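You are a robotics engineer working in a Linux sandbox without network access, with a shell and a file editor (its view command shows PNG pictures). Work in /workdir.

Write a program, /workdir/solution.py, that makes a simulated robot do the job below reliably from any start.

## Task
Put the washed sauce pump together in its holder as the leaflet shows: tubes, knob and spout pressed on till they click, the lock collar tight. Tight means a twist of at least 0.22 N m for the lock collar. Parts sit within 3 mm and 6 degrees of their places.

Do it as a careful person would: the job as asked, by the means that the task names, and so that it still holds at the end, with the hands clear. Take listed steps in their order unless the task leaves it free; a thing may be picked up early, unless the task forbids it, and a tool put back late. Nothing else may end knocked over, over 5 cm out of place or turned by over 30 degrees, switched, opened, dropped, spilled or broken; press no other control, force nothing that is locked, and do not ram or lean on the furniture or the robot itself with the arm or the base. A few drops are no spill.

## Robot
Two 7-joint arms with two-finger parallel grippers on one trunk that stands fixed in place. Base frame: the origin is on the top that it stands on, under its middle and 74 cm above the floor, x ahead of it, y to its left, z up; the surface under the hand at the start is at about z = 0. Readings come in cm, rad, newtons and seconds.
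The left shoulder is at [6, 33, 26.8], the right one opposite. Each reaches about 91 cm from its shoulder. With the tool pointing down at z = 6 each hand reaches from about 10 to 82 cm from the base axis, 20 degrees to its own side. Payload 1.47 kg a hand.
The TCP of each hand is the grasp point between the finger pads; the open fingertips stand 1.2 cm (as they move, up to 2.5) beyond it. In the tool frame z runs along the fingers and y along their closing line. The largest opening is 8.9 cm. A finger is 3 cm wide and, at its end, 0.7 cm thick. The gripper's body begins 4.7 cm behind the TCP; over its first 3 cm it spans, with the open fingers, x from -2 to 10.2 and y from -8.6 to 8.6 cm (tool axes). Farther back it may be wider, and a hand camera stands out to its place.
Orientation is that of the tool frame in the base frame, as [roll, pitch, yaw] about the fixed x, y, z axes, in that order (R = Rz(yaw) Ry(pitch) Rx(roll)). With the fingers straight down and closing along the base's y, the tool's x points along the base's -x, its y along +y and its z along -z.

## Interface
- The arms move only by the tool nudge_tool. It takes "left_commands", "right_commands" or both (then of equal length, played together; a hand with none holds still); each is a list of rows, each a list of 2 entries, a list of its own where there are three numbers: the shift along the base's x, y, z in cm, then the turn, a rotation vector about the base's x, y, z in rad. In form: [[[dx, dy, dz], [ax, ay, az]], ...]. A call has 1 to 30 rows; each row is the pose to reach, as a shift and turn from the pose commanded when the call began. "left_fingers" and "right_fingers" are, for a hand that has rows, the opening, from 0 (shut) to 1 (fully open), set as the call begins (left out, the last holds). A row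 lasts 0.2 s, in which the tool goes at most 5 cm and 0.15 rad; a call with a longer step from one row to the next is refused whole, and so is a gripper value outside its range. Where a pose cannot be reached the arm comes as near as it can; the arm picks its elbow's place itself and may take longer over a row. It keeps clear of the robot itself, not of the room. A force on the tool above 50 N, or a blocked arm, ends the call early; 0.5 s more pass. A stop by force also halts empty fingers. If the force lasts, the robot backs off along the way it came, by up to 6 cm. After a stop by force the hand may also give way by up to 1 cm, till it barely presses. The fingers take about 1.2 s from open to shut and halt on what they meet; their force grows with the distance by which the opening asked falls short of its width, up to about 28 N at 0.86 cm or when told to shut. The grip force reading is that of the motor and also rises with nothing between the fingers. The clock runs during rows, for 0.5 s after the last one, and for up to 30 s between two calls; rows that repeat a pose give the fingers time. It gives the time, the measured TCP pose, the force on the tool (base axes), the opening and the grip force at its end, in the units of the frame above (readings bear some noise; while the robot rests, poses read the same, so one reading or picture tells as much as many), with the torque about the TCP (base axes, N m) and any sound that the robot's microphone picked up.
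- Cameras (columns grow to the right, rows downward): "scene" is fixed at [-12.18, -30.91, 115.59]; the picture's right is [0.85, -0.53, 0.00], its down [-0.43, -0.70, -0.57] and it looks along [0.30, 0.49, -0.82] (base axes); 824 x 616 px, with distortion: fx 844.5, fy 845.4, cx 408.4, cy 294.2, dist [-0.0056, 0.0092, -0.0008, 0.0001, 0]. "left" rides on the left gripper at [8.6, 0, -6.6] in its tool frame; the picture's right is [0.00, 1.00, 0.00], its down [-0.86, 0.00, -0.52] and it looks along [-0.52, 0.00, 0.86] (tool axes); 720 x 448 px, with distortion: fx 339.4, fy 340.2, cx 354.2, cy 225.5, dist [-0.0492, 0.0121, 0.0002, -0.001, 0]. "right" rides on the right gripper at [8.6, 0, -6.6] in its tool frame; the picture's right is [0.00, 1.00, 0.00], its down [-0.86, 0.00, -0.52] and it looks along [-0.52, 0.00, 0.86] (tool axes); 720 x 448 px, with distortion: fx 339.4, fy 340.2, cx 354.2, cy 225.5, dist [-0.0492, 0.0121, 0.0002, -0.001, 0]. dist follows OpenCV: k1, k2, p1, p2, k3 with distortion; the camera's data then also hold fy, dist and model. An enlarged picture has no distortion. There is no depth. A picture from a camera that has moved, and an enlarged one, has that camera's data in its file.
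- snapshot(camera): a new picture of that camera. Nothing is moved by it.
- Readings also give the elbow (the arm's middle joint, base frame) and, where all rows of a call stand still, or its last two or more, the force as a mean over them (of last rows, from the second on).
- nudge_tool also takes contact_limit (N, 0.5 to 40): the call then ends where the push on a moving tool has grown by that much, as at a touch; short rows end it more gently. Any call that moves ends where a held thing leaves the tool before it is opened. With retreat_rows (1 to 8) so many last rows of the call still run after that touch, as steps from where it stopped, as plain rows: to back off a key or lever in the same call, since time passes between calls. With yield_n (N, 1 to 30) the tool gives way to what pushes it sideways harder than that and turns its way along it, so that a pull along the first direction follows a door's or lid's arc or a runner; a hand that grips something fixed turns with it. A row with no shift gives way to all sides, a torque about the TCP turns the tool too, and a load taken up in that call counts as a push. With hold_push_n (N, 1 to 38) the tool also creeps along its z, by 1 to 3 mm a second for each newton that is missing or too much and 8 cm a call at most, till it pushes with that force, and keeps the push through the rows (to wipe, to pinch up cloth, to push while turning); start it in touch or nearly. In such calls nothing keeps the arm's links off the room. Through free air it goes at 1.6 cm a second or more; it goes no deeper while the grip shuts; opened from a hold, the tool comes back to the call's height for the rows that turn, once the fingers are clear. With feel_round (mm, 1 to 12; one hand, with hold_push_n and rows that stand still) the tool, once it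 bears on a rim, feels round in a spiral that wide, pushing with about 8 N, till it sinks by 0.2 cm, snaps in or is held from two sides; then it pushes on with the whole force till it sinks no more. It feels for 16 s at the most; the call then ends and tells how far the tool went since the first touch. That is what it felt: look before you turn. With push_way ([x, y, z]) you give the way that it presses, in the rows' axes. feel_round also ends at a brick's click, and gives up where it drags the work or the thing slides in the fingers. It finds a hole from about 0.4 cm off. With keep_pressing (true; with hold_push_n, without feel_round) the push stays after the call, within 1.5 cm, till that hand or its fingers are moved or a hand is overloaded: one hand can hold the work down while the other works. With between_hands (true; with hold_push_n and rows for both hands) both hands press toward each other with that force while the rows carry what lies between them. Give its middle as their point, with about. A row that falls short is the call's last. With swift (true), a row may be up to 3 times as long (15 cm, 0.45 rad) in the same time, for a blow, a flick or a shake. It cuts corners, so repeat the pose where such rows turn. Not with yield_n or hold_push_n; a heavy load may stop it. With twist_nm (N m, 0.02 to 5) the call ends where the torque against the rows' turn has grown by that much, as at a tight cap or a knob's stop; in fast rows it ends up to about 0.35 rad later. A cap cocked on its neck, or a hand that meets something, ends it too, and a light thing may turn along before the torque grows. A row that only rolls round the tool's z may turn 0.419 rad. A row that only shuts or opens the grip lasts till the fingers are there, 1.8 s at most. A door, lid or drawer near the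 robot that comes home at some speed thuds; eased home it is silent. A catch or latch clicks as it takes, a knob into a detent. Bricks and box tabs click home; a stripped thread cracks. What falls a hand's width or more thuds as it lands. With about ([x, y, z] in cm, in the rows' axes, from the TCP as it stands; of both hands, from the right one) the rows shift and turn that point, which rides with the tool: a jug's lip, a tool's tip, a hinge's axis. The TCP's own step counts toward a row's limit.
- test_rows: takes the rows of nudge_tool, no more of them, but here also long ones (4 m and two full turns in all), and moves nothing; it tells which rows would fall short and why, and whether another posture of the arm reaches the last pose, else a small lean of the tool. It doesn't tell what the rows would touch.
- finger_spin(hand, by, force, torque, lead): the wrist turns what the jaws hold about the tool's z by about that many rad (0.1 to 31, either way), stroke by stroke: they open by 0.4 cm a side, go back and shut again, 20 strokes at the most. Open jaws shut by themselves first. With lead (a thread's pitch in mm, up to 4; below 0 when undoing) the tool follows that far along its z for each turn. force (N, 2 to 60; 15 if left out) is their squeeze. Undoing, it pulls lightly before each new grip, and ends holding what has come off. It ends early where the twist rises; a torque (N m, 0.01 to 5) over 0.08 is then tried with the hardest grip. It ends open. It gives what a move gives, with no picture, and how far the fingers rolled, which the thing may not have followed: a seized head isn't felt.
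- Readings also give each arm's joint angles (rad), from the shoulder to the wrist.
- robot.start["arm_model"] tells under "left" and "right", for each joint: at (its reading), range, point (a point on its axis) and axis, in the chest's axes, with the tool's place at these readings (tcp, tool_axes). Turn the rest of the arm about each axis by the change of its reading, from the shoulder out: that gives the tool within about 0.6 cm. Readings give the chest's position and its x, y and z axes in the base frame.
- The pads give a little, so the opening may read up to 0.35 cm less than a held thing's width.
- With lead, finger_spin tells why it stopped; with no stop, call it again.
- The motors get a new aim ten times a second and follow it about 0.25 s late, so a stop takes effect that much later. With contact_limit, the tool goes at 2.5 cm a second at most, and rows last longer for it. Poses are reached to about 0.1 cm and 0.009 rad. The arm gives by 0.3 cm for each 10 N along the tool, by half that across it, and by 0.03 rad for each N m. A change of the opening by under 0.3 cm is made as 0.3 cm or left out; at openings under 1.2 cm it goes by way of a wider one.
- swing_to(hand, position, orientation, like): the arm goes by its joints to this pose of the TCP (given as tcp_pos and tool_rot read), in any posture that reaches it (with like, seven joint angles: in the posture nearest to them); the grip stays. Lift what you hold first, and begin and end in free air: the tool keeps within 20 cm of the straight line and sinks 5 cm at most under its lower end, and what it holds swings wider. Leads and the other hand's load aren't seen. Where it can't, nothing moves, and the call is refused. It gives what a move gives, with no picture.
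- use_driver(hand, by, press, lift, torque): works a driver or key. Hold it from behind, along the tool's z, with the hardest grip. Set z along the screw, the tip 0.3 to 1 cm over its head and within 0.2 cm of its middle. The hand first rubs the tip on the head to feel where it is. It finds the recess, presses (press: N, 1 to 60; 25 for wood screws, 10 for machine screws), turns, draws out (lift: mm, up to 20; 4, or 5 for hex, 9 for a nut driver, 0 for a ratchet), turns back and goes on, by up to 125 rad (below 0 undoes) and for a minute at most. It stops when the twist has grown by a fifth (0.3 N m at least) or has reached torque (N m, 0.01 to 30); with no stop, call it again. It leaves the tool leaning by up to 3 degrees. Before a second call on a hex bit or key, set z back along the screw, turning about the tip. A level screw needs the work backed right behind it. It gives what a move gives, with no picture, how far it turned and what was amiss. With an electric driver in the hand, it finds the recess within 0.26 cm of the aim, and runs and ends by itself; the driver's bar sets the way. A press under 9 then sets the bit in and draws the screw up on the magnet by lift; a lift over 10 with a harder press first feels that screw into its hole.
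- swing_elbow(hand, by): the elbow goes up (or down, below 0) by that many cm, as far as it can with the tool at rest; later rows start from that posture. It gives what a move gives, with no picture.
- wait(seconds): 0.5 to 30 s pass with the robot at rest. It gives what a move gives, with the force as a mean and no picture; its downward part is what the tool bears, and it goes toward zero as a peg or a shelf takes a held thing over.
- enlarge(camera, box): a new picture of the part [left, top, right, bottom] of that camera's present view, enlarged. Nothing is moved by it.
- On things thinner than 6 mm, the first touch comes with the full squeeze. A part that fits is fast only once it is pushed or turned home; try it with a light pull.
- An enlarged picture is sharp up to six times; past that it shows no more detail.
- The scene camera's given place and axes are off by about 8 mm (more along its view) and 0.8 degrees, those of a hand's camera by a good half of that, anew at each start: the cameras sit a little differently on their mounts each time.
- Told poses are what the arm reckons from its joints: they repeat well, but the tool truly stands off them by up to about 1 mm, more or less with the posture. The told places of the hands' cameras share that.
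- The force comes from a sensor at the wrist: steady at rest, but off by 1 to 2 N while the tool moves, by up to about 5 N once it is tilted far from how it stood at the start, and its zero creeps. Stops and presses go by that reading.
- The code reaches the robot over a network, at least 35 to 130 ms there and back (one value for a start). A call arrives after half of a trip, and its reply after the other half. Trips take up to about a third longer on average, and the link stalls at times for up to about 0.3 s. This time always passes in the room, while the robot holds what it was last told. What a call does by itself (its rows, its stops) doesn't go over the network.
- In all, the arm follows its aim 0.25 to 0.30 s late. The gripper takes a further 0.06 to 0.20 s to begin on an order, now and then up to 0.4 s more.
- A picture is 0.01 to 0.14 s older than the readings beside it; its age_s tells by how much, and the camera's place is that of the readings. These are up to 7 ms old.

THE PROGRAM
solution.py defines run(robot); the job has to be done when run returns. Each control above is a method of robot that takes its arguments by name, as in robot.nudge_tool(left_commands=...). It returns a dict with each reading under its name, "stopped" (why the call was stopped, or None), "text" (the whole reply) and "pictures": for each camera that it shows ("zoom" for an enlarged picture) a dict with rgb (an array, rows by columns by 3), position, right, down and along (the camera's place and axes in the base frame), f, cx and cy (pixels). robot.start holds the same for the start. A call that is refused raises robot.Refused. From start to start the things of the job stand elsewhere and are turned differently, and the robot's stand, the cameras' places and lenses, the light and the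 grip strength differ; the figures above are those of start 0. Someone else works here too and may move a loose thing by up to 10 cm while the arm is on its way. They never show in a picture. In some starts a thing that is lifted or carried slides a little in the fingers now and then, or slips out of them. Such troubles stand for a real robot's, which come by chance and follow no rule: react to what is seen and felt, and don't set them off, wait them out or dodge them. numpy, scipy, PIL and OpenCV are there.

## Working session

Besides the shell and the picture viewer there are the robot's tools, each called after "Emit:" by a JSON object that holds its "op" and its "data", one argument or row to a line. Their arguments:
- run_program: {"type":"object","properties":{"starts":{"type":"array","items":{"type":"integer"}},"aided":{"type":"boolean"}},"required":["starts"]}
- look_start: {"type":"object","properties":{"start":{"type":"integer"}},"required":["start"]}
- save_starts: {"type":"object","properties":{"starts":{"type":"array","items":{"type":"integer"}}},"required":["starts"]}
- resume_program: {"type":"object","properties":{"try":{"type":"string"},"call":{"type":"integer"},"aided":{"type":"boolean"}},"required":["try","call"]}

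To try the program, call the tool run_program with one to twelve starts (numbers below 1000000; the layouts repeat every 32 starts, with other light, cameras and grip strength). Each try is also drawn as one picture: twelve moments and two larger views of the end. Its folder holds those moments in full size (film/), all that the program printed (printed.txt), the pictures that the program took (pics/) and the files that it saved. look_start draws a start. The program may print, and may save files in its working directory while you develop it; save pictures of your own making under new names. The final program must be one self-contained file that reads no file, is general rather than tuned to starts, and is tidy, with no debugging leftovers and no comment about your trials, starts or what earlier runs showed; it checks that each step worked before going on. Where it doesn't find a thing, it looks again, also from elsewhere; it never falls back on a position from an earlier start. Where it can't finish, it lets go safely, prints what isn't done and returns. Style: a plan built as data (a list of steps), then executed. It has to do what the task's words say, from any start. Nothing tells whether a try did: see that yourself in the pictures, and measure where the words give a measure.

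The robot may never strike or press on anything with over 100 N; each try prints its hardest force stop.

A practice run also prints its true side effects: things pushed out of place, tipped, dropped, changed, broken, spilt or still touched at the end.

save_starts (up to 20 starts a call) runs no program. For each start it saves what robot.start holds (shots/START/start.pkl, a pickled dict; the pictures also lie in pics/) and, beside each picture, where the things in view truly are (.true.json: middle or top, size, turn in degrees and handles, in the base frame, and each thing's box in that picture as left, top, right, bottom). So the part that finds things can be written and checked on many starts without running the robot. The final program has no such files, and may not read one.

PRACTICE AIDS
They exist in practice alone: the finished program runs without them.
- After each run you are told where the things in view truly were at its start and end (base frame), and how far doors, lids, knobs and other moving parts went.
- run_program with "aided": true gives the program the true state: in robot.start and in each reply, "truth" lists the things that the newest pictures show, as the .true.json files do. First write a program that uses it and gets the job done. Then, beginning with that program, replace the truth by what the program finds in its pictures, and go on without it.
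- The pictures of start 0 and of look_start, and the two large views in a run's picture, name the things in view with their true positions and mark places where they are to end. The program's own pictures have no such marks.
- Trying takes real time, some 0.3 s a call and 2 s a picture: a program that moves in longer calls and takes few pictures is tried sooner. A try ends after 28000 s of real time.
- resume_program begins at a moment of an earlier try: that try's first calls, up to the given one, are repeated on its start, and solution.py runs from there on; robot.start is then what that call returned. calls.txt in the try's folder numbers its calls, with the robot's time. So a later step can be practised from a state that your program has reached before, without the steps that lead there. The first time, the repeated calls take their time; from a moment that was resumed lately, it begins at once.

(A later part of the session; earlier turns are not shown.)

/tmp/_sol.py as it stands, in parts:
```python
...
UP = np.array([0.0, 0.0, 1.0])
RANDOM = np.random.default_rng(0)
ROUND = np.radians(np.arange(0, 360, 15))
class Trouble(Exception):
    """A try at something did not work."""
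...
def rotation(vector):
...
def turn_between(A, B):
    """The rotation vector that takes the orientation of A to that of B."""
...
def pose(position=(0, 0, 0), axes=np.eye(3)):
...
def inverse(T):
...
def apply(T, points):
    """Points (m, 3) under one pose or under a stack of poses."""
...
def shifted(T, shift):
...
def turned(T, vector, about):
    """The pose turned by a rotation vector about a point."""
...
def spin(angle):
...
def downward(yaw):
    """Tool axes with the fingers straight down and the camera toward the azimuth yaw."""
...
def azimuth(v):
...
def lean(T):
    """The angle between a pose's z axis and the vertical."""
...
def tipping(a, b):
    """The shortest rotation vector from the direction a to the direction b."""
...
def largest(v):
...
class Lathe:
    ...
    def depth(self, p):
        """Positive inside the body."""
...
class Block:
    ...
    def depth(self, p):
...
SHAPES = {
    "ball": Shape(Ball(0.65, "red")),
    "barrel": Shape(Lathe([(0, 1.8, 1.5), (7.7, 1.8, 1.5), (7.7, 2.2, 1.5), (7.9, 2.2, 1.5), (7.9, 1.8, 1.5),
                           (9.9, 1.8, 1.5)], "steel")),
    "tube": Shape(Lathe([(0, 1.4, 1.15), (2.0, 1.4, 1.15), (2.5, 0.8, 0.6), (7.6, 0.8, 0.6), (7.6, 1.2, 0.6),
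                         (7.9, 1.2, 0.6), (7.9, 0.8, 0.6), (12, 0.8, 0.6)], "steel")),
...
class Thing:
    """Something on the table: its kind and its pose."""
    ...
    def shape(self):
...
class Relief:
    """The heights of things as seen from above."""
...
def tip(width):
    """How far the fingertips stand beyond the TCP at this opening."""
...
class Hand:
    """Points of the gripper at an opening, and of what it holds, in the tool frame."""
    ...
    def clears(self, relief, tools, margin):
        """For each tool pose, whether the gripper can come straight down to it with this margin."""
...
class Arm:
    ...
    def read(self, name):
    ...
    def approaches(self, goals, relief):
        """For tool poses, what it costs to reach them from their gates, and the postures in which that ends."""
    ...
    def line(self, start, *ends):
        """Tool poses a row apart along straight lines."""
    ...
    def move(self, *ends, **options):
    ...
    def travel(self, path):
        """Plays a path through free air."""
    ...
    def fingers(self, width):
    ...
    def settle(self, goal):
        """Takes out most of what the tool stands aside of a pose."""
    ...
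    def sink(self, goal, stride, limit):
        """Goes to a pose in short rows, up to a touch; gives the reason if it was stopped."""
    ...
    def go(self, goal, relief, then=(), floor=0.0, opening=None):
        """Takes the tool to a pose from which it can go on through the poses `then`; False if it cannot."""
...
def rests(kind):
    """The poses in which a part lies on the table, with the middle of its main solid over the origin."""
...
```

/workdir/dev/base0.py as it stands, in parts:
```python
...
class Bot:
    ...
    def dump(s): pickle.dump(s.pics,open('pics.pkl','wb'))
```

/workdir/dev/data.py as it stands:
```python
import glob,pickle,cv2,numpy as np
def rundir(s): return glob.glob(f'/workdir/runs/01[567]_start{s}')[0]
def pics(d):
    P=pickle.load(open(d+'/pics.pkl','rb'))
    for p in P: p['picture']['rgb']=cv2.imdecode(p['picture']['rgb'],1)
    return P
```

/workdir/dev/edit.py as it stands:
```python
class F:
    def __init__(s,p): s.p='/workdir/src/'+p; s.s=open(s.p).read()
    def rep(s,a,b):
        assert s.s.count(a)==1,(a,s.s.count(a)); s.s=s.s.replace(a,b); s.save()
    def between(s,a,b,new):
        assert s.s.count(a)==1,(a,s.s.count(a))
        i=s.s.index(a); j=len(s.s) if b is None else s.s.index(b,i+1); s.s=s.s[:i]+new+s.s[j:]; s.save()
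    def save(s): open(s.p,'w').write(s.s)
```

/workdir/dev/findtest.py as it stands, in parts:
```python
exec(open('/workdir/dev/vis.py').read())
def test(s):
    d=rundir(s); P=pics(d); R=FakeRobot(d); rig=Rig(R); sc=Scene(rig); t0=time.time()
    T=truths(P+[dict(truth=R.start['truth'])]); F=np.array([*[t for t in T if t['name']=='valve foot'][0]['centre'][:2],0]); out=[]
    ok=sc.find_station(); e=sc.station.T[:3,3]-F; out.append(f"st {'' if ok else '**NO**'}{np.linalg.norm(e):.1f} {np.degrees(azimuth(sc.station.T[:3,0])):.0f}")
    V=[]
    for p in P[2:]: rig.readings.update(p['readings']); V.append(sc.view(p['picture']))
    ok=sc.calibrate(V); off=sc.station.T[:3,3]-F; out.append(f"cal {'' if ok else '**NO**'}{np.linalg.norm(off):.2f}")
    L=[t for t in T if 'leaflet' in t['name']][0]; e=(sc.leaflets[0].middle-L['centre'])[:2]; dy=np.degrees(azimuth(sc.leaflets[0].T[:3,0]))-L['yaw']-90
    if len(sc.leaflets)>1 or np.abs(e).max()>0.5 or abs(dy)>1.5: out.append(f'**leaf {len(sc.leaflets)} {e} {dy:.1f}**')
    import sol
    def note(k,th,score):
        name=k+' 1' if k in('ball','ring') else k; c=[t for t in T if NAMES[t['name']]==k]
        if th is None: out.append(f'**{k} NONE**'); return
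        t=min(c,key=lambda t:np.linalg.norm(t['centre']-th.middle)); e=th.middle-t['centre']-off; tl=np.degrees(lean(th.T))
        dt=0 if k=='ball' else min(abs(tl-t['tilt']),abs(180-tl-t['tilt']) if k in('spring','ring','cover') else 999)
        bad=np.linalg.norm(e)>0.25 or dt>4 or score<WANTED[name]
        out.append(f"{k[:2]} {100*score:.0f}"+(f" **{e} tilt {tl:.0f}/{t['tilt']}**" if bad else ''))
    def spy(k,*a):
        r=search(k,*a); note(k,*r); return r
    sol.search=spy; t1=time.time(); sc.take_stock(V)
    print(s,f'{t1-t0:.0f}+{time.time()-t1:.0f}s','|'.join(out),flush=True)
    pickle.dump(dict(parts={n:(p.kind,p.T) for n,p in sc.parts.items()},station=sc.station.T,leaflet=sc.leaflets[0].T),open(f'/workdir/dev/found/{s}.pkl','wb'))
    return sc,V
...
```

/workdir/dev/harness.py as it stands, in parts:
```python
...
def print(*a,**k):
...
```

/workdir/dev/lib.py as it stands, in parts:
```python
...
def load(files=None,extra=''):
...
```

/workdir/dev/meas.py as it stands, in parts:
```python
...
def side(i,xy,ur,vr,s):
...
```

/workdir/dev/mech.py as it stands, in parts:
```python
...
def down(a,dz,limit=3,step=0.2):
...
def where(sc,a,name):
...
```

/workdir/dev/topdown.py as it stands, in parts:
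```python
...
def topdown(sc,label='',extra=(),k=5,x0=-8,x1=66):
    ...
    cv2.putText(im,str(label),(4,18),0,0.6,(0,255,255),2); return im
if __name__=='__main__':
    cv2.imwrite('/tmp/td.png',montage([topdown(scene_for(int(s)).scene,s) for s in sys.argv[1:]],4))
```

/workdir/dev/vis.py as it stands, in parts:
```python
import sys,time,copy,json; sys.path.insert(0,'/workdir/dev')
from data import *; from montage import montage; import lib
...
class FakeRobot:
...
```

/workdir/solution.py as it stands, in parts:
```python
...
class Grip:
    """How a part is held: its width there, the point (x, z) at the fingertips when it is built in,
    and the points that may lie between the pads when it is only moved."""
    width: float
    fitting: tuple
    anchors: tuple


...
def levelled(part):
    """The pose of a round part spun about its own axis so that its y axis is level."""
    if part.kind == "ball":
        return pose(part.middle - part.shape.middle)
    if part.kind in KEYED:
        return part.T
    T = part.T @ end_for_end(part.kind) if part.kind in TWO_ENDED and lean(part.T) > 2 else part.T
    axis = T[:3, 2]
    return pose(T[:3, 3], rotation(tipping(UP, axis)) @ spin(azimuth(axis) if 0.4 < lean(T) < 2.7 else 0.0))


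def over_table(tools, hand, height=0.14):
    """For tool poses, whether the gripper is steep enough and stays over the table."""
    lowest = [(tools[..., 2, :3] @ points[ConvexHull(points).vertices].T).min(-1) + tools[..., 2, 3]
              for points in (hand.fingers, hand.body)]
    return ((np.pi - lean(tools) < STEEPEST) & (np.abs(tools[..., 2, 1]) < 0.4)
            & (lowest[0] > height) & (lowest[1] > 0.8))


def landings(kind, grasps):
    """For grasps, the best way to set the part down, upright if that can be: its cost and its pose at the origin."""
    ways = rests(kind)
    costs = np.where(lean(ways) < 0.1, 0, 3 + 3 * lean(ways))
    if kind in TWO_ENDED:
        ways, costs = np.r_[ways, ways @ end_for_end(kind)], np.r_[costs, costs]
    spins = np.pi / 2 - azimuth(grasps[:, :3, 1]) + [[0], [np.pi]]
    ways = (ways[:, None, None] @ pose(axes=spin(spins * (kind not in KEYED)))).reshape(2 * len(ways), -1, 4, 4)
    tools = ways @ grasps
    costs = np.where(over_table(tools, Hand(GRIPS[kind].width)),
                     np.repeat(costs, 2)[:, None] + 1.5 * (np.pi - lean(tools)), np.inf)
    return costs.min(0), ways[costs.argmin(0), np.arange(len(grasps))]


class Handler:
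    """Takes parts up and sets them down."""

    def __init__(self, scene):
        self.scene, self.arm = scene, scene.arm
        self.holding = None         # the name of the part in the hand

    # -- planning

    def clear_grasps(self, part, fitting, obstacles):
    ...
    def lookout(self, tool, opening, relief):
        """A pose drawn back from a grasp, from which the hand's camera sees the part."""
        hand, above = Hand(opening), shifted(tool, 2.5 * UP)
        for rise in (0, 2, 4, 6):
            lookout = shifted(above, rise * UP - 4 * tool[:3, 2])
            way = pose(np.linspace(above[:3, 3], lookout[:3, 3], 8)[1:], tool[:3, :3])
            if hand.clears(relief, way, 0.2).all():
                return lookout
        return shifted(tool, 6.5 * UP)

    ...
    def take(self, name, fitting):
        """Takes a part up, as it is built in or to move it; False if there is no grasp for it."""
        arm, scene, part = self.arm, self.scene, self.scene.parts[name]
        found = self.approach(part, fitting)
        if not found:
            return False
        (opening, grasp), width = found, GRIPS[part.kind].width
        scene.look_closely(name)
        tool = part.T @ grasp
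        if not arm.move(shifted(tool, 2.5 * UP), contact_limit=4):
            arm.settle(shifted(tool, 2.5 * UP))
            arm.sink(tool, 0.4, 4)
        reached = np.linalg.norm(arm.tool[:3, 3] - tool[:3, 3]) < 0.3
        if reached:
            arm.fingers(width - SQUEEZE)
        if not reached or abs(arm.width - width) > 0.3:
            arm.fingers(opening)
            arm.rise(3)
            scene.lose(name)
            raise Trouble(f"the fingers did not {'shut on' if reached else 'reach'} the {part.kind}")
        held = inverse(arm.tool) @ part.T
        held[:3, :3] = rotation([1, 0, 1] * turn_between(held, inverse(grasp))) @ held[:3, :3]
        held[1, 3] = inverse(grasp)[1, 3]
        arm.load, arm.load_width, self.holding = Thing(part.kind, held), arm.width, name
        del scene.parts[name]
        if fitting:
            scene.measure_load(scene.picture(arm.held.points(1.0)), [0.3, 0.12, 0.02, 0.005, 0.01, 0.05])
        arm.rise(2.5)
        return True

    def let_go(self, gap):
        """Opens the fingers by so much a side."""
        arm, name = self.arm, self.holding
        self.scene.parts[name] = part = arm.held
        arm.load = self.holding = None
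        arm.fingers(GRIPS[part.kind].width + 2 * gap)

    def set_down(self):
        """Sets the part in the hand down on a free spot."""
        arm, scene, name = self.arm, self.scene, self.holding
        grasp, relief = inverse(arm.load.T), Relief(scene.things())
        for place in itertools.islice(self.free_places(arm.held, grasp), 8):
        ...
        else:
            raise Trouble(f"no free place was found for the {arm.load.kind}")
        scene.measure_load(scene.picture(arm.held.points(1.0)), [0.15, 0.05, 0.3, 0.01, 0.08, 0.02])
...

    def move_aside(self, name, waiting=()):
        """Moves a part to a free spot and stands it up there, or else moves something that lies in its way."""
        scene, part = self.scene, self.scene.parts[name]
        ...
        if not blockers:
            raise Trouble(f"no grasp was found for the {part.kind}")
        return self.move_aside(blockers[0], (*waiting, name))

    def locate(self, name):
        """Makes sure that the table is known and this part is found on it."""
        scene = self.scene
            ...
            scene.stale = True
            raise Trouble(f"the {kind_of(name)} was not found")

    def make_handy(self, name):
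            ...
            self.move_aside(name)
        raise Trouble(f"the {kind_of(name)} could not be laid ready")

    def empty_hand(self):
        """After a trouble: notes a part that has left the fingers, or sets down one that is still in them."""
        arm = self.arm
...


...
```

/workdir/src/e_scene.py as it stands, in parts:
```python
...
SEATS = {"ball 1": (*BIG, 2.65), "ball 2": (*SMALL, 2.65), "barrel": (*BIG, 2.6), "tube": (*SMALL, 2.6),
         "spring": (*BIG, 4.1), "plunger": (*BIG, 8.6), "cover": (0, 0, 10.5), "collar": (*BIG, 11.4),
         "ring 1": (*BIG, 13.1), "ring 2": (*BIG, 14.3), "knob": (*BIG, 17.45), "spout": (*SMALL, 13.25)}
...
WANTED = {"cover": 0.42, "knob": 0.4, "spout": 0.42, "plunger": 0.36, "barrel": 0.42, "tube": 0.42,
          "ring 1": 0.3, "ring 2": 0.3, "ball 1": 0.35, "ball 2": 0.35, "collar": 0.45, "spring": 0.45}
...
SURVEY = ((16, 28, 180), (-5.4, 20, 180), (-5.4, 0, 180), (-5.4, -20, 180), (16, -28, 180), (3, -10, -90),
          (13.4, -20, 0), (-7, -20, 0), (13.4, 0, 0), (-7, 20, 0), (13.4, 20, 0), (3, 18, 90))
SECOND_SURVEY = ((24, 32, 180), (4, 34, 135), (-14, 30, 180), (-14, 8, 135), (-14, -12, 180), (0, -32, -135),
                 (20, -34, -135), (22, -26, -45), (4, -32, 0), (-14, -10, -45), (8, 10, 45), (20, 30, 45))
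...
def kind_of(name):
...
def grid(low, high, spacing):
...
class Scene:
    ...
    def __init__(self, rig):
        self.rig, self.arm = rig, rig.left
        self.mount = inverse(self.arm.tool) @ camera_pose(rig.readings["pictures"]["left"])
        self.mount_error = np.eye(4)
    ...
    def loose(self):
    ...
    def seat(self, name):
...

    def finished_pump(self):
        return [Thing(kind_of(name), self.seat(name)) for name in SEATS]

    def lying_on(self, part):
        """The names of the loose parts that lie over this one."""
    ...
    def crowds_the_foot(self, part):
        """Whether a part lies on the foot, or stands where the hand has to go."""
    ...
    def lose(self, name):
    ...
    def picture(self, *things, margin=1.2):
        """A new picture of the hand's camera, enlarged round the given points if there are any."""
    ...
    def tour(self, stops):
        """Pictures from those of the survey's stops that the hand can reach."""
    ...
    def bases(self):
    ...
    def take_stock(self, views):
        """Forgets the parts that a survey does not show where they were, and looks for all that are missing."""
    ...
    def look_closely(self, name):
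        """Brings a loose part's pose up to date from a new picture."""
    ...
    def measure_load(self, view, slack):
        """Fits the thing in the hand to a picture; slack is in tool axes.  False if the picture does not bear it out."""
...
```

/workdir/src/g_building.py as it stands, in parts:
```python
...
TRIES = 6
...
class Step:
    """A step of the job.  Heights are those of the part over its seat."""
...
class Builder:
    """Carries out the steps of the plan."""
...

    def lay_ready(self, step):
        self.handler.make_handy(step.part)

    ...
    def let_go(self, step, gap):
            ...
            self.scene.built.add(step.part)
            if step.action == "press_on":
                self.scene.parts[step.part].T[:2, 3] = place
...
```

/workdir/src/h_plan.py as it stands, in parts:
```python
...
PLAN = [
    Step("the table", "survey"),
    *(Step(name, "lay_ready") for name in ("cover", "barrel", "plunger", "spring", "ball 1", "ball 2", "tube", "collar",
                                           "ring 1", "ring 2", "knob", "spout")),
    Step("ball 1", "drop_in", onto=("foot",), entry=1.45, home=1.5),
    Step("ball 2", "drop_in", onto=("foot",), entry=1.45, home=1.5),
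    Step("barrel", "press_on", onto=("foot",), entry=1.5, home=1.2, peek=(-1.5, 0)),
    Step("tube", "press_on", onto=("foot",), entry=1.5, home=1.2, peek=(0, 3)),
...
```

View /tmp/td.png

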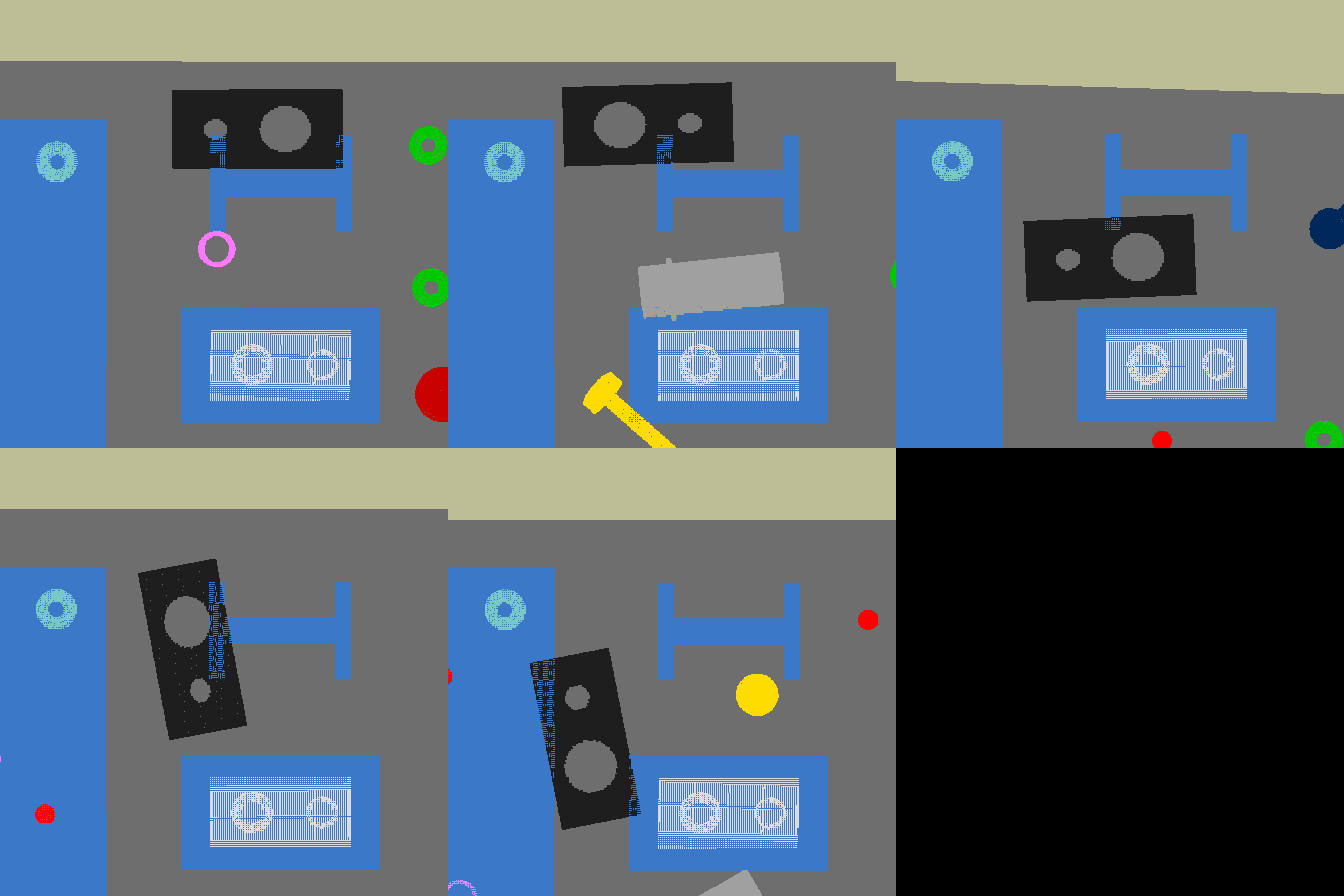

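```bash
cd /workdir; cat > src/f_handling.py <<'EOF'


# ---------------------------------------------------------------- taking and setting down

@dataclass
class Grip:
    """How a part is held: its width there, the point (x, z) at the fingertips when it is built in,
    and the points that may lie between the pads when it is only moved."""
    width: float
    fitting: tuple
    anchors: tuple


@dataclass
class Grasp:
    """A way to take a part: the tool's pose in the part's frame, the width held and the opening to come with."""
    T: np.ndarray
    width: float
    opening: float


GRIPS = {
    "ball": Grip(1.3, (0, 0.25), ((0, 0.65),)),
    "barrel": Grip(3.6, (0, 8.0), ((0, 9.2), (0, 5.0), (0, 4.0))),
    "tube": Grip(1.6, (0, 8.0), ((0, 9.8), (0, 5.0))),
    "spring": Grip(2.5, (0, 3.2), ((0, 3.3), (0, 2.25))),
    "plunger": Grip(1.0, (0, 7.2), ((0, 7.5), (0, 5.5), (0, 4.0))),
    "cover": Grip(5.6, (2, 0.2), ((0, 0.6), (2, 0.6), (-2, 0.6), (4, 0.6), (-4, 0.6))),
    "collar": Grip(4.7, (0, 0.5), ((0, 1.1),)),
    "ring": Grip(2.6, (0, 0.25), ((0, 0.8),)),
    "knob": Grip(3.8, (0, 1.1), ((0, 2.0),)),
    "spout": Grip(2.8, (0, 0.9), ((0, 2.0),)),
}
KEYED = ("cover", "spout")          # the parts that are not round
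TWO_ENDED = ("spring", "ring")      # the parts that have no top and bottom
# The cover can also be pinched lengthwise, with a finger's corner in its big hole: middle (x) and width.
PINCHES = ((-4.87, 2.26), (2.87, 6.26))
# Where on the pad an anchor may lie (across, back from the tip), and what that costs.
PAD_SPOTS = ((0, 1.2, 0), (0, 0.7, 0.2), (0, 0.4, 0.4), (0.7, 0.7, 0.6), (-0.7, 0.7, 0.6), (0.8, 0.4, 1.0),
             (-0.8, 0.4, 1.0), (1.2, 0.3, 2.0), (-1.2, 0.3, 2.0))
# How far each finger opens, the margin round the gripper, and what that costs.
CLEARANCES = ((1.0, 1.2, 0), (0.9, 0.6, 0.4), (0.6, 0.4, 1.0), (0.35, 0.2, 2.5))
STEEPEST = np.radians(64)
EASY = 2.6          # a grasp that costs less has room to spare
SQUEEZE = 1.0       # so far under a part's width the fingers are told to shut
EMPTY_FLOOR = 12.0  # the empty hand crosses the table no lower than this


def end_for_end(kind):
    return turned(pose(), [0, np.pi, 0], SHAPES[kind].middle)


def pinches(middle, width):
    """Tool poses in the cover's frame that put the fingers' corners into its thickness, on its centre line."""
    pitches = np.radians([22, 30, 40, 50, -22, -30, -40, -50])
    axes = downward(np.array([-np.pi / 2, np.pi / 2]))[:, None] @ rotation(np.outer(pitches, [0, 1, 0]))
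    corners = np.c_[-1.6 * np.sign(pitches), 0 * pitches, 0 * pitches + tip(width)]
    aside = (0.6 / np.tan(2 * pitches) * [[1], [-1]])[..., None] * [0, 1, 0]
    return pose((middle, 0, 0.17) + aside - (axes @ corners[..., None])[..., 0], axes).reshape(-1, 4, 4)


def grasp_tables(kind, fitting):
    """For each width at which a part can be held: that width, tool poses in the part's frame and their costs."""
    grip, reach = GRIPS[kind], tip(GRIPS[kind].width)
    if fitting and kind != "ball":
        yaws = ROUND[:1] if kind in KEYED else ROUND
        return [(grip.width, pose((grip.fitting[0], 0, grip.fitting[1] + reach), downward(yaws)), 0 * yaws)]
    yaws = ROUND[::12] if kind == "cover" else ROUND
    axes = (downward(yaws)[:, None] @ rotation(np.outer(ROUND, [0, 1, 0]))).reshape(-1, 3, 3)
    ways = list(itertools.product(enumerate(grip.anchors), PAD_SPOTS[2:] if kind == "ball" else PAD_SPOTS))
    grasps = np.concatenate([pose((x, 0, z) - axes @ (across, 0, reach - back), axes)
                             for (_, (x, z)), (across, back, _) in ways])
    costs = np.repeat([0.1 * rank + cost for (rank, _), (*_, cost) in ways], len(axes))
    if kind in TWO_ENDED:
        grasps, costs = np.r_[grasps, end_for_end(kind) @ grasps], np.r_[costs, costs]
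    return [(grip.width, grasps, costs)] + [(width, pinches(middle, width), 1.0)
                                            for middle, width in PINCHES if kind == "cover"]


def levelled(part):
    """The pose of a round part spun about its own axis so that its y axis is level."""
    if part.kind == "ball":
        return pose(part.middle - part.shape.middle)
    if part.kind in KEYED:
        return part.T
    T = part.T @ end_for_end(part.kind) if part.kind in TWO_ENDED and lean(part.T) > 2 else part.T
    axis = T[:3, 2]
    return pose(T[:3, 3], rotation(tipping(UP, axis)) @ spin(azimuth(axis) if 0.4 < lean(T) < 2.7 else 0.0))


def is_upright(part):
    return lean(levelled(part)) < 0.06


def over_table(tools, hand):
    """For tool poses, whether the gripper is steep enough and stays over the table."""
    lowest = [(tools[..., 2, :3] @ points[ConvexHull(points).vertices].T).min(-1) + tools[..., 2, 3]
              for points in (hand.fingers, hand.body)]
    return (np.pi - lean(tools) < STEEPEST) & (np.abs(tools[..., 2, 1]) < 0.4) & (lowest[0] > 0.14) & (lowest[1] > 0.8)


def landings(kind, grasps, width):
    """For grasps, the best way to set the part down, upright if that can be: its cost and its pose at the origin."""
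    ways = rests(kind)
    costs = np.where(lean(ways) < 0.1, 0, 3 + 3 * lean(ways))
    if kind in TWO_ENDED:
        ways, costs = np.r_[ways, ways @ end_for_end(kind)], np.r_[costs, costs]
    spins = np.pi / 2 - azimuth(grasps[:, :3, 1]) + [[0], [np.pi]]
    ways = (ways[:, None, None] @ pose(axes=spin(spins * (kind not in KEYED)))).reshape(2 * len(ways), -1, 4, 4)
    tools = ways @ grasps
    costs = np.where(over_table(tools, Hand(width)), np.repeat(costs, 2)[:, None] + 1.5 * (np.pi - lean(tools)), np.inf)
    return costs.min(0), ways[costs.argmin(0), np.arange(len(grasps))]


def clear_grasps(part, fitting, obstacles):
    """The grasps that the gripper has room for, each after its cost."""
    own, others, found = Relief([part]), Relief(obstacles), []
    for width, grasps, costs in grasp_tables(part.kind, fitting):
        grasps = inverse(part.T) @ levelled(part) @ grasps
        tools, shut = part.T @ grasps, Hand(width)
        costs = costs + 1.5 * (np.pi - lean(tools)) + 6 * np.abs(tools[:, 2, 1])
        keep = np.flatnonzero(over_table(tools, shut))
        keep = keep[shut.clears(others, tools[keep], 0.1)]
        keep = keep[part.shape.depth(apply(grasps[keep], shut.fingers)).max(1, initial=0) < 0.07]
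        if len(keep) and not fitting:
            costs[keep] += landings(part.kind, grasps[keep], width)[0]
            keep = keep[costs[keep] < np.inf]
        for gap, margin, cost in CLEARANCES:
            hand = Hand(width + 2 * gap)
            fits = hand.clears(others, tools[keep], margin)
            fits[fits] = hand.clears(own, tools[keep[fits]], 0.2)
            found += [(costs[k] + cost, Grasp(grasps[k], width, width + 2 * gap)) for k in keep[fits]]
            keep = keep[~fits]
    return found


class Handler:
    """Takes parts up and sets them down."""

    def __init__(self, scene):
        self.scene, self.arm = scene, scene.arm
        self.holding = None         # the name of the part in the hand

    # -- planning

    def reachable(self, options, tool_of, relief):
        """Those of the options (cost, choice) whose tool pose the arm reaches, the cheapest first."""
        options = sorted(options, key=lambda option: option[0])
        for first in range(0, len(options), 120):
            costs = self.arm.approaches(np.array([tool_of(choice) for _, choice in options[first:first + 120]]), relief)[0]
            yield from sorted(((cost + 0.5 * effort, choice) for (cost, choice), effort in zip(options[first:], costs)
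                               if effort < np.inf), key=lambda option: option[0])

    def grasps(self, part, fitting, obstacles):
        part.T = levelled(part)
        return self.reachable(clear_grasps(part, fitting, obstacles), lambda grasp: part.T @ grasp.T,
                              Relief(obstacles + [part]))

    def cheapest(self, part, fitting, obstacles):
        return next(self.grasps(part, fitting, obstacles), (np.inf,))[0]

    def free_places(self, part, grasp):
        """Poses for a part at free spots of the table where the arm can set it down with this grasp."""
        scene = self.scene
        things = scene.things(without=part) + scene.pump() + scene.bases()
        relief, resting = Relief(things), landings(part.kind, grasp.T[None], grasp.width)[1][0]
        resting = shifted(resting, -Thing(part.kind, resting).middle * [1, 1, 0])
        radius = np.linalg.norm(Thing(part.kind, resting).points(1.0)[:, :2], axis=1).max()
        marks = grid((-17, -35), (17, 35), 1.5)
        marks = marks[largest(np.abs(marks) - [7.5, 9, 99]) > radius + 0.5]
        spots = apply(scene.station.T, marks)
        room = cKDTree(np.concatenate([thing.points(1.0)[:, :2] for thing in things])).query(spots[:, :2])[0] - radius
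        out = np.linalg.norm((spots - self.arm.shoulder)[:, :2], axis=1)
        costs = (0.5 * (6 - room).clip(0) + 0.3 * (np.abs(out - 41) - 13).clip(0)
                 + 0.15 * (15 - np.linalg.norm(marks, axis=1)).clip(0)
                 + 0.01 * np.linalg.norm(spots - part.middle, axis=1))
        chosen = []
        for k in np.argsort(costs):
            if room[k] > 1.8 and len(chosen) < 12 and all(np.linalg.norm(spots[k] - spots[j]) > 3.5 for j in chosen):
                chosen.append(k)
        places = (pose(spots[chosen][:, None], spin(ROUND[::2])) @ resting).reshape(-1, 4, 4)
        costs = np.repeat(costs[chosen], len(ROUND[::2])) + RANDOM.uniform(0, 0.7, len(places))
        fits = Hand(grasp.width + 1.6).clears(relief, shifted(places @ grasp.T, 0.1 * UP), 0.8)
        return (place for _, place in self.reachable(zip(costs[fits], places[fits]), lambda T: T @ grasp.T, relief))

    def good_places(self, part, grasp):
        """The free places, first those from which the part is easy to take for building in or for standing up."""
        obstacles, poor = self.scene.things(without=part) + self.scene.pump(), []
        for place in itertools.islice(self.free_places(part, grasp), 30):
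            moved = Thing(part.kind, place)
            cost = self.cheapest(moved, is_upright(moved), obstacles) - EASY * (not is_upright(moved))
            if cost < EASY:
                yield place
            else:
                poor.append((cost, place))
        yield from (place for _, place in sorted(poor, key=lambda option: option[0]))

    def lookout(self, tool, opening, relief):
        """A pose drawn back from a grasp, from which the hand's camera sees the part."""
        hand, above = Hand(opening), shifted(tool, 2.5 * UP)
        for rise in (0, 2, 4, 6):
            lookout = shifted(above, rise * UP - 4 * tool[:3, 2])
            way = pose(np.linspace(above[:3, 3], lookout[:3, 3], 8)[1:], tool[:3, :3])
            if hand.clears(relief, way, 0.2).all():
                return lookout
        return shifted(tool, 6.5 * UP)

    def is_handy(self, name):
        """Whether a part stands upright and can be taken as it is built in, beside the pump as it will then be."""
        scene, part = self.scene, self.scene.parts[name]
        if not is_upright(part) or scene.lying_on(part) or scene.crowds_the_foot(part):
            return False
        others = scene.things(without=part)
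        cost = self.cheapest(part, True, others + scene.pump(before=name))
        return cost < EASY or cost < self.cheapest(part, False, others) + 0.5

    def in_the_way(self, part, waiting):
        """The names of the loose parts that may keep the gripper from this one, the likeliest first."""
        scene = self.scene
        movable = {name: scene.parts[name] for name in scene.loose() if name not in waiting}
        fixed = [thing for thing in scene.things(without=part) if thing not in movable.values()]
        for _, grasp in self.grasps(part, False, fixed):
            hand, tools = Hand(grasp.opening), (part.T @ grasp.T)[None]
            return sorted(movable, key=lambda name: (hand.clears(Relief([movable[name]]), tools, 0.6)[0],
                                                     np.linalg.norm(movable[name].middle - part.middle)))
        return []

    # -- moves

    def approach(self, part, fitting):
        """Goes to the lookout of the best grasp that works, and gives that grasp or None."""
        relief, others = Relief(self.scene.things()), self.scene.things(without=part)
        grasps = (grasp for _, grasp in itertools.islice(self.grasps(part, fitting, others), 40)
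                  if fitting or next(self.free_places(part, grasp), None) is not None)
        for grasp in itertools.islice(grasps, 6):
            tool = part.T @ grasp.T
            if self.arm.go(self.lookout(tool, grasp.opening, relief), relief, [shifted(tool, 2.5 * UP), tool],
                           EMPTY_FLOOR, grasp.opening):
                return grasp
        return None

    def take(self, name, fitting):
        """Takes a part up, as it is built in or to move it; False if there is no grasp for it."""
        arm, scene, part = self.arm, self.scene, self.scene.parts[name]
        grasp = self.approach(part, fitting)
        if not grasp:
            return False
        scene.look_closely(name)
        tool = part.T @ grasp.T
        if not arm.move(shifted(tool, 2.5 * UP), contact_limit=4):
            arm.settle(shifted(tool, 2.5 * UP))
            arm.sink(tool, 0.4, 4)
        reached = np.linalg.norm(arm.tool[:3, 3] - tool[:3, 3]) < 0.3
        if reached:
            arm.fingers(grasp.width - SQUEEZE)
        if not reached or abs(arm.width - grasp.width) > 0.3:
            arm.fingers(grasp.opening)
            arm.rise(3)
            scene.lose(name)
            raise Trouble(f"the fingers did not {'shut on' if reached else 'reach'} the {part.kind}")
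        held = inverse(arm.tool) @ part.T
        held[:3, :3] = rotation([1, 0, 1] * turn_between(held, inverse(grasp.T))) @ held[:3, :3]
        held[1, 3] = inverse(grasp.T)[1, 3]
        arm.load, arm.load_width, self.holding = Thing(part.kind, held), arm.width, name
        del scene.parts[name]
        if fitting:
            scene.measure_load(scene.picture(arm.held.points(1.0)), [0.3, 0.12, 0.02, 0.005, 0.01, 0.05])
        arm.rise(2.5)
        return True

    def let_go(self, gap):
        """Opens the fingers by so much a side."""
        arm = self.arm
        self.scene.parts[self.holding] = arm.held
        arm.load = self.holding = None
        arm.fingers(arm.load_width + 2 * gap)

    def set_down(self):
        """Sets the part in the hand down on a free spot."""
        arm, scene, name = self.arm, self.scene, self.holding
        grasp, relief = Grasp(inverse(arm.load.T), arm.width, arm.width), Relief(scene.things())
        for place in itertools.islice(self.good_places(arm.held, grasp), 8):
            if arm.go(shifted(place @ grasp.T, 1.5 * UP), relief, [place @ grasp.T]):
                break
        else:
            raise Trouble(f"no free place was found for the {arm.load.kind}")
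        scene.measure_load(scene.picture(arm.held.points(1.0)), [0.15, 0.05, 0.3, 0.01, 0.08, 0.02])
        tool = place @ inverse(arm.load.T)
        arm.move(shifted(tool, 1.2 * UP))
        arm.sink(shifted(tool, -0.8 * UP), 0.2, 2.5)
        self.let_go(0.8)
        scene.parts[name].T = place
        arm.travel(arm.line(arm.aim, shifted(arm.aim, 2.5 * UP), self.lookout(arm.aim, arm.width, Relief(scene.things()))))
        scene.look_closely(name)

    def move_aside(self, name, waiting=()):
        """Moves a part to a free spot and stands it up there, or else moves something that lies in its way."""
        scene, part = self.scene, self.scene.parts[name]
        blockers = [other for other in scene.lying_on(part) if other not in waiting]
        if not blockers and self.take(name, False):
            return self.set_down()
        blockers = blockers or self.in_the_way(part, (name, *waiting))
        if not blockers:
            raise Trouble(f"no grasp was found for the {part.kind}")
        return self.move_aside(blockers[0], (*waiting, name))

    def locate(self, name):
        """Makes sure that the table is known and this part is found on it."""
        scene = self.scene
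        if scene.stale:
            scene.take_stock(scene.tour(SURVEY))
        if name not in scene.parts and "cover" in scene.loose() and scene.parts["cover"].middle[2] > 0.6:
            self.move_aside("cover")
            scene.take_stock(scene.tour(SURVEY))
        if name not in scene.parts:
            scene.take_stock(scene.tour(SECOND_SURVEY))
        if name not in scene.parts:
            scene.stale = True
            raise Trouble(f"the {kind_of(name)} was not found")

    def make_handy(self, name):
        for _ in range(6):
            self.locate(name)
            if self.is_handy(name):
                return
            self.move_aside(name)
        raise Trouble(f"the {kind_of(name)} could not be laid ready")

    def empty_hand(self):
        """After a trouble: notes a part that has left the fingers, or sets down one that is still in them."""
        arm = self.arm
        if arm.load_gone:
            self.scene.lose(self.holding)
            arm.load = self.holding = None
            arm.rise(3)
        elif arm.load:
            self.set_down()
EOF
cat > /tmp/e1.py <<'EOF'
import sys; sys.path.insert(0,'/workdir/dev')
from edit import F
f=F('e_scene.py')
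f.rep('''    def finished_pump(self):
        return [Thing(kind_of(name), self.seat(name)) for name in SEATS]
''','''    def pump(self, before=None):
        """The parts of the finished pump, or those that are built in before a given one."""
        return [Thing(kind_of(name), self.seat(name)) for name in itertools.takewhile(lambda name: name != before, SEATS)]
''')
f=F('f_handling.py')
f.rep('''        grasps = inverse(part.T) @ levelled(part) @ grasps
''','')
EOF
python /tmp/e1.py
cat > dev/plantest.py <<'EOF'
exec(open('/workdir/dev/vis.py').read())
def scene_for(s):
    d=rundir(s); R=FakeRobot(d); B=Builder(R); sc=B.scene
    f=pickle.load(open(f'/workdir/dev/found/{s}.pkl','rb'))
    if 'readings' not in f:
        f['readings']={k:v for k,v in pics(d)[-1]['readings'].items() if k!='pictures'}; pickle.dump(f,open(f'/workdir/dev/found/{s}.pkl','wb'))
    B.rig.readings.update(f['readings']); B.arm.aim=B.arm.tool
    sc.station,sc.foot=Thing('station',f['station']),Thing('foot',f['station']); sc.leaflets=[Thing('leaflet',f['leaflet'])]
    sc.parts={n:Thing(*p) for n,p in f['parts'].items()}
    return B
def simulate(B,label,verbose=True):
    sc,H=B.scene,B.handler; out=[]; t0=time.time(); st={}
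    def take(name,fitting):
        part=sc.parts[name]
        for c,g in itertools.islice(H.grasps(part,False,sc.things(without=part)),40):
            pl=next(H.good_places(part,g),None)
            if pl is not None:
                out.append(f"{name} {np.degrees(lean(part.T)):.0f}>{np.degrees(lean(pl)):.0f} c{c:.1f} g{(g.opening-g.width)/2:.1f} t{np.degrees(np.pi-lean(part.T@g.T)):.0f}/{np.degrees(np.pi-lean(pl@g.T)):.0f}"+(f' w{g.width}' if g.width!=GRIPS[part.kind].width else ''))
                part.T=pl; return True
        out.append(f'({name} none)'); return False
    H.take=take; H.set_down=lambda:None; H.locate=lambda n:None
    for step in PLAN[1:]:
        try:
            if step.action=='clear_foot': B.clear_foot(step); continue
            H.make_handy(step.part)
            if step.onto: sc.parts[step.part].T=sc.seat(step.part); sc.built.add(step.part)
            elif step.part==PLAN[[p.action for p in PLAN].index('press_on')-1].part: out.append('#')
        except (Trouble,KeyError) as e: out.append(f'**{e}**'); break
    bad='**' in ''.join(out)
    print(label,f'{time.time()-t0:.0f}s',' | '.join(out) if verbose or bad else len(out)-1,flush=True); return bad
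if __name__=='__main__':
    for s in sys.argv[1:]: simulate(scene_for(int(s)),s)
EOF
cat > /tmp/e1.py <<'EOF'
import sys; sys.path.insert(0,'/workdir/dev')
from edit import F
f=F('g_building.py')
f.rep('''    def lay_ready(self, step):
''','''    def clear_foot(self, _):
        """Moves away what lies on the foot or stands too near it."""
        scene = self.scene
        for name in WANTED:
            for _ in range(TRIES):
                self.handler.locate(name)
                if not scene.crowds_the_foot(scene.parts[name]):
                    break
                self.handler.move_aside(name)
            else:
                raise Trouble(f"the {kind_of(name)} could not be moved away")

    def lay_ready(self, step):
''')
f=F('h_plan.py')
f.between('''    *(Step(name, "lay_ready")''','''    Step("barrel", "press_on"''','''    Step("the foot", "clear_foot"),
    Step("ball 1", "drop_in", onto=("foot",), entry=1.45, home=1.5),
    Step("ball 2", "drop_in", onto=("foot",), entry=1.45, home=1.5),
    *(Step(name, "lay_ready") for name in ("cover", "barrel", "plunger", "spring", "tube", "collar", "ring 1", "ring 2",
                                           "knob", "spout")),
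''')
EOF
python /tmp/e1.py; (python dev/plantest.py $(seq 128 143) > /tmp/p1.txt 2>&1 & python dev/plantest.py $(seq 144 159) > /tmp/p2.txt 2>&1; wait); cat /tmp/p1.txt /tmp/p2.txt
```

```text
128 13s barrel 87>0 c4.6 g1.0 t31/60 | ring 1 1>0 c1.1 g1.0 t1/0 | ring 2 2>0 c3.2 g0.9 t2/0 | #
129 14s cover 0>0 c3.7 g0.6 t22/22 w2.26 | barrel 85>0 c2.3 g1.0 t25/60 | ring 1 0>0 c2.1 g1.0 t15/15 | spout 1>0 c0.1 g1.0 t1/0 | #
130 20s spring 2>0 c0.1 g1.0 t2/0 | cover 19>0 c1.8 g1.0 t3/22 w6.26 | barrel 85>0 c3.1 g1.0 t40/45 | collar 0>0 c1.3 g1.0 t15/15 | ring 1 0>0 c0.4 g1.0 t0/0 | knob 0>0 c0.0 g1.0 t0/0 | #
131 11s cover 1>0 c0.6 g1.0 t1/0 | barrel 98>0 c3.6 g1.0 t38/60 | collar 2>0 c3.2 g1.0 t32/30 | ring 1 0>0 c2.2 g1.0 t15/15 | #
132 16s cover 10>0 c1.3 g1.0 t10/0 | barrel 87>0 c2.6 g1.0 t27/60 | ring 1 0>0 c4.0 g1.0 t30/30 | knob 0>0 c2.0 g1.0 t30/30 | spout 0>0 c2.1 g1.0 t30/30 | #
133 15s cover 1>0 c3.2 g1.0 t39/40 w6.26 | barrel 87>0 c2.7 g1.0 t27/60 | spring 90>0 c3.8 g0.9 t30/60 | ring 2 0>0 c4.0 g1.0 t30/30 | #
134 16s cover 7>0 c1.3 g1.0 t7/0 | barrel 87>0 c2.9 g1.0 t27/60 | plunger 0>0 c1.9 g1.0 t30/30 | ring 1 0>0 c0.5 g1.0 t0/0 | #
135 13s cover 12>0 c1.9 g1.0 t12/0 | barrel 87>87 c8.2 g1.0 t3/3 | barrel 87>0 c4.5 g1.0 t31/60 | collar 0>0 c0.2 g1.0 t0/0 | #
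136 14s cover 21>0 c1.6 g1.0 t1/22 w6.26 | barrel 87>0 c2.8 g1.0 t57/30 | collar 0>0 c1.5 g1.0 t15/15 | ring 1 0>0 c4.0 g1.0 t30/30 | ring 2 25>0 c2.9 g1.0 t5/30 | #
137 20s cover 0>0 c0.4 g1.0 t0/0 | barrel 87>0 c4.8 g0.9 t57/30 | spring 0>0 c1.2 g1.0 t0/0 | collar 0>0 c2.0 g1.0 t15/15 | ring 1 0>0 c2.2 g1.0 t15/15 | #
138 13s cover 4>0 c2.4 g1.0 t26/22 w6.26 | cover 0>0 c2.7 g1.0 t22/22 w6.26 | cover 0>0 c1.9 g1.0 t0/0 | cover 0>0 c1.9 g1.0 t0/0 | cover 0>0 c1.9 g1.0 t0/0 | cover 0>0 c2.3 g0.9 t0/0 | **the cover could not be laid ready**
139 13s cover 4>0 c2.4 g1.0 t20/22 w6.26 | barrel 87>0 c2.9 g1.0 t42/45 | collar 0>0 c1.2 g1.0 t15/15 | spout 0>0 c1.0 g0.9 t0/0 | #
140 20s cover 0>0 c1.2 g1.0 t0/0 | barrel 87>0 c2.8 g1.0 t27/60 | plunger 96>96 c10.9 g1.0 t24/24 | plunger 96>0 c4.9 g1.0 t36/60 | ring 2 0>0 c1.0 g1.0 t0/0 | #
141 13s spring 12>0 c0.5 g1.0 t12/0 | cover 0>0 c0.4 g1.0 t0/0 | barrel 87>0 c2.4 g1.0 t27/60 | ring 1 0>0 c0.6 g1.0 t0/0 | #
142 18s barrel 81>0 c2.8 g1.0 t36/45 | plunger 96>96 c11.7 g0.6 t24/24 | plunger 96>0 c3.9 g1.0 t51/45 | ring 1 0>0 c2.1 g1.0 t15/15 | knob 0>0 c2.0 g1.0 t15/15 | #
143 21s barrel 87>0 c5.7 g0.9 t31/60 | (cover none) | tube 0>0 c0.0 g1.0 t0/0 | cover 20>0 c2.1 g1.0 t2/22 w2.26 | plunger 96>96 c12.6 g0.6 t24/24 | plunger 96>0 c4.1 g0.9 t36/60 | spring 0>0 c1.9 g1.0 t30/30 | #
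144 23s cover 9>0 c1.5 g1.0 t9/0 | barrel 87>87 c8.1 g1.0 t3/3 | barrel 87>0 c2.8 g0.9 t27/60 | ring 2 0>0 c3.0 g0.6 t0/0 | spout 0>0 c0.2 g1.0 t0/0 | #
145 21s plunger 0>0 c0.0 g1.0 t0/0 | barrel 95>0 c5.3 g0.6 t35/60 | cover 0>0 c1.2 g0.9 t0/0 | ring 1 0>0 c0.4 g1.0 t0/0 | knob 0>0 c0.0 g1.0 t0/0 | spout 0>0 c0.8 g1.0 t15/15 | #
146 19s cover 15>0 c1.8 g1.0 t7/22 w2.26 | barrel 87>0 c5.9 g0.9 t31/60 | spring 0>0 c1.3 g1.0 t15/15 | ring 1 0>0 c0.4 g1.0 t0/0 | knob 0>0 c0.8 g1.0 t15/15 | #
147 17s cover 1>0 c1.5 g0.9 t1/0 | barrel 87>0 c7.0 g1.0 t31/60 | plunger 0>0 c0.8 g1.0 t15/15 | ring 1 0>0 c1.6 g1.0 t0/0 | #
148 15s plunger 0>0 c0.0 g1.0 t0/0 | cover 10>0 c1.5 g1.0 t10/0 | barrel 87>0 c2.4 g1.0 t27/60 | ring 1 6>0 c0.7 g1.0 t6/0 | ring 2 6>0 c0.6 g1.0 t6/0 | #
149 14s cover 1>0 c1.4 g1.0 t1/0 | barrel 87>0 c2.4 g1.0 t27/60 | spring 0>0 c1.3 g1.0 t15/15 | ring 2 0>0 c2.3 g0.9 t15/15 | #
150 21s barrel 87>0 c4.7 g1.0 t31/60 | spring 90>180 c5.1 g0.9 t30/60 | collar 0>0 c3.2 g1.0 t30/30 | ring 1 0>0 c0.8 g0.9 t0/0 | knob 0>0 c0.9 g1.0 t15/15 | spout 0>0 c2.2 g0.6 t15/15 | #
151 16s barrel 87>0 c5.3 g0.9 t31/60 | cover 6>0 c3.4 g1.0 t6/0 | collar 0>0 c2.8 g1.0 t30/30 | ring 1 0>0 c4.0 g1.0 t30/30 | ring 2 2>0 c1.6 g0.9 t2/0 | spout 0>0 c0.0 g1.0 t0/0 | #
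152 14s barrel 96>0 c2.8 g1.0 t36/60 | spring 0>0 c1.2 g1.0 t15/15 | #
153 13s plunger 47>0 c1.2 g1.0 t2/45 | barrel 87>0 c4.1 g0.6 t27/60 | spout 0>0 c0.0 g1.0 t0/0 | #
154 16s cover 20>0 c2.1 g0.9 t2/22 w6.26 | barrel 87>87 c8.3 g1.0 t3/3 | barrel 87>0 c2.4 g1.0 t27/60 | collar 0>0 c1.4 g1.0 t0/0 | ring 1 0>0 c0.5 g1.0 t0/0 | #
155 14s barrel 87>0 c3.2 g1.0 t42/45 | ring 2 0>0 c2.4 g1.0 t15/15 | knob 0>0 c1.0 g1.0 t15/15 | #
156 2s (ball 2 none) | **no grasp was found for the ball**
157 15s cover 15>0 c2.2 g1.0 t15/0 | barrel 87>0 c2.4 g1.0 t27/60 | knob 0>0 c1.2 g1.0 t15/15 | spout 0>0 c2.8 g0.9 t0/0 | #
158 14s barrel 87>0 c4.1 g0.6 t27/60 | ring 1 0>0 c1.8 g1.0 t15/15 | ring 2 0>0 c0.4 g1.0 t0/0 | #
159 18s (ball 2 none) | plunger 78>0 c3.0 g1.0 t18/60 | cover 1>0 c0.5 g1.0 t1/0 | barrel 87>0 c3.1 g1.0 t42/45 | ring 2 0>0 c3.8 g0.6 t15/15 | knob 0>0 c0.1 g1.0 t0/0 | spout 0>0 c0.0 g1.0 t0/0 | #
```

```bash
cd /workdir; cat > /tmp/d1.py <<'EOF'
__name__='x'; exec(open('/workdir/dev/topdown.py').read())
B=scene_for(138); sc,H=B.scene,B.handler; part=sc.parts['cover']; obs=sc.things(without=part)
c,g=next(H.grasps(part,False,obs)); ims=[]
for pl in itertools.islice(H.free_places(part,g),12):
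    m=Thing('cover',pl); print(pl[:3,3],np.degrees(azimuth(pl[:3,0])).round(),H.cheapest(m,True,obs+sc.pump()))
part.T=next(H.good_places(part,g)); print(part.T, sc.lying_on(part), sc.crowds_the_foot(part), is_upright(part),H.cheapest(part,True,obs+sc.pump('cover')))
EOF
python /tmp/d1.py
```

```text
[12.89 15.7   0.  ] 60.0 inf
[12.89 15.7   0.  ] -60.0 inf
[12.89 15.7   0.  ] 0.0 inf
[[ 1.    0.    0.   12.89]
 [ 0.    1.    0.   15.7 ]
 [ 0.    0.    1.    0.  ]
 [ 0.    0.    0.    1.  ]] [] False True inf
```

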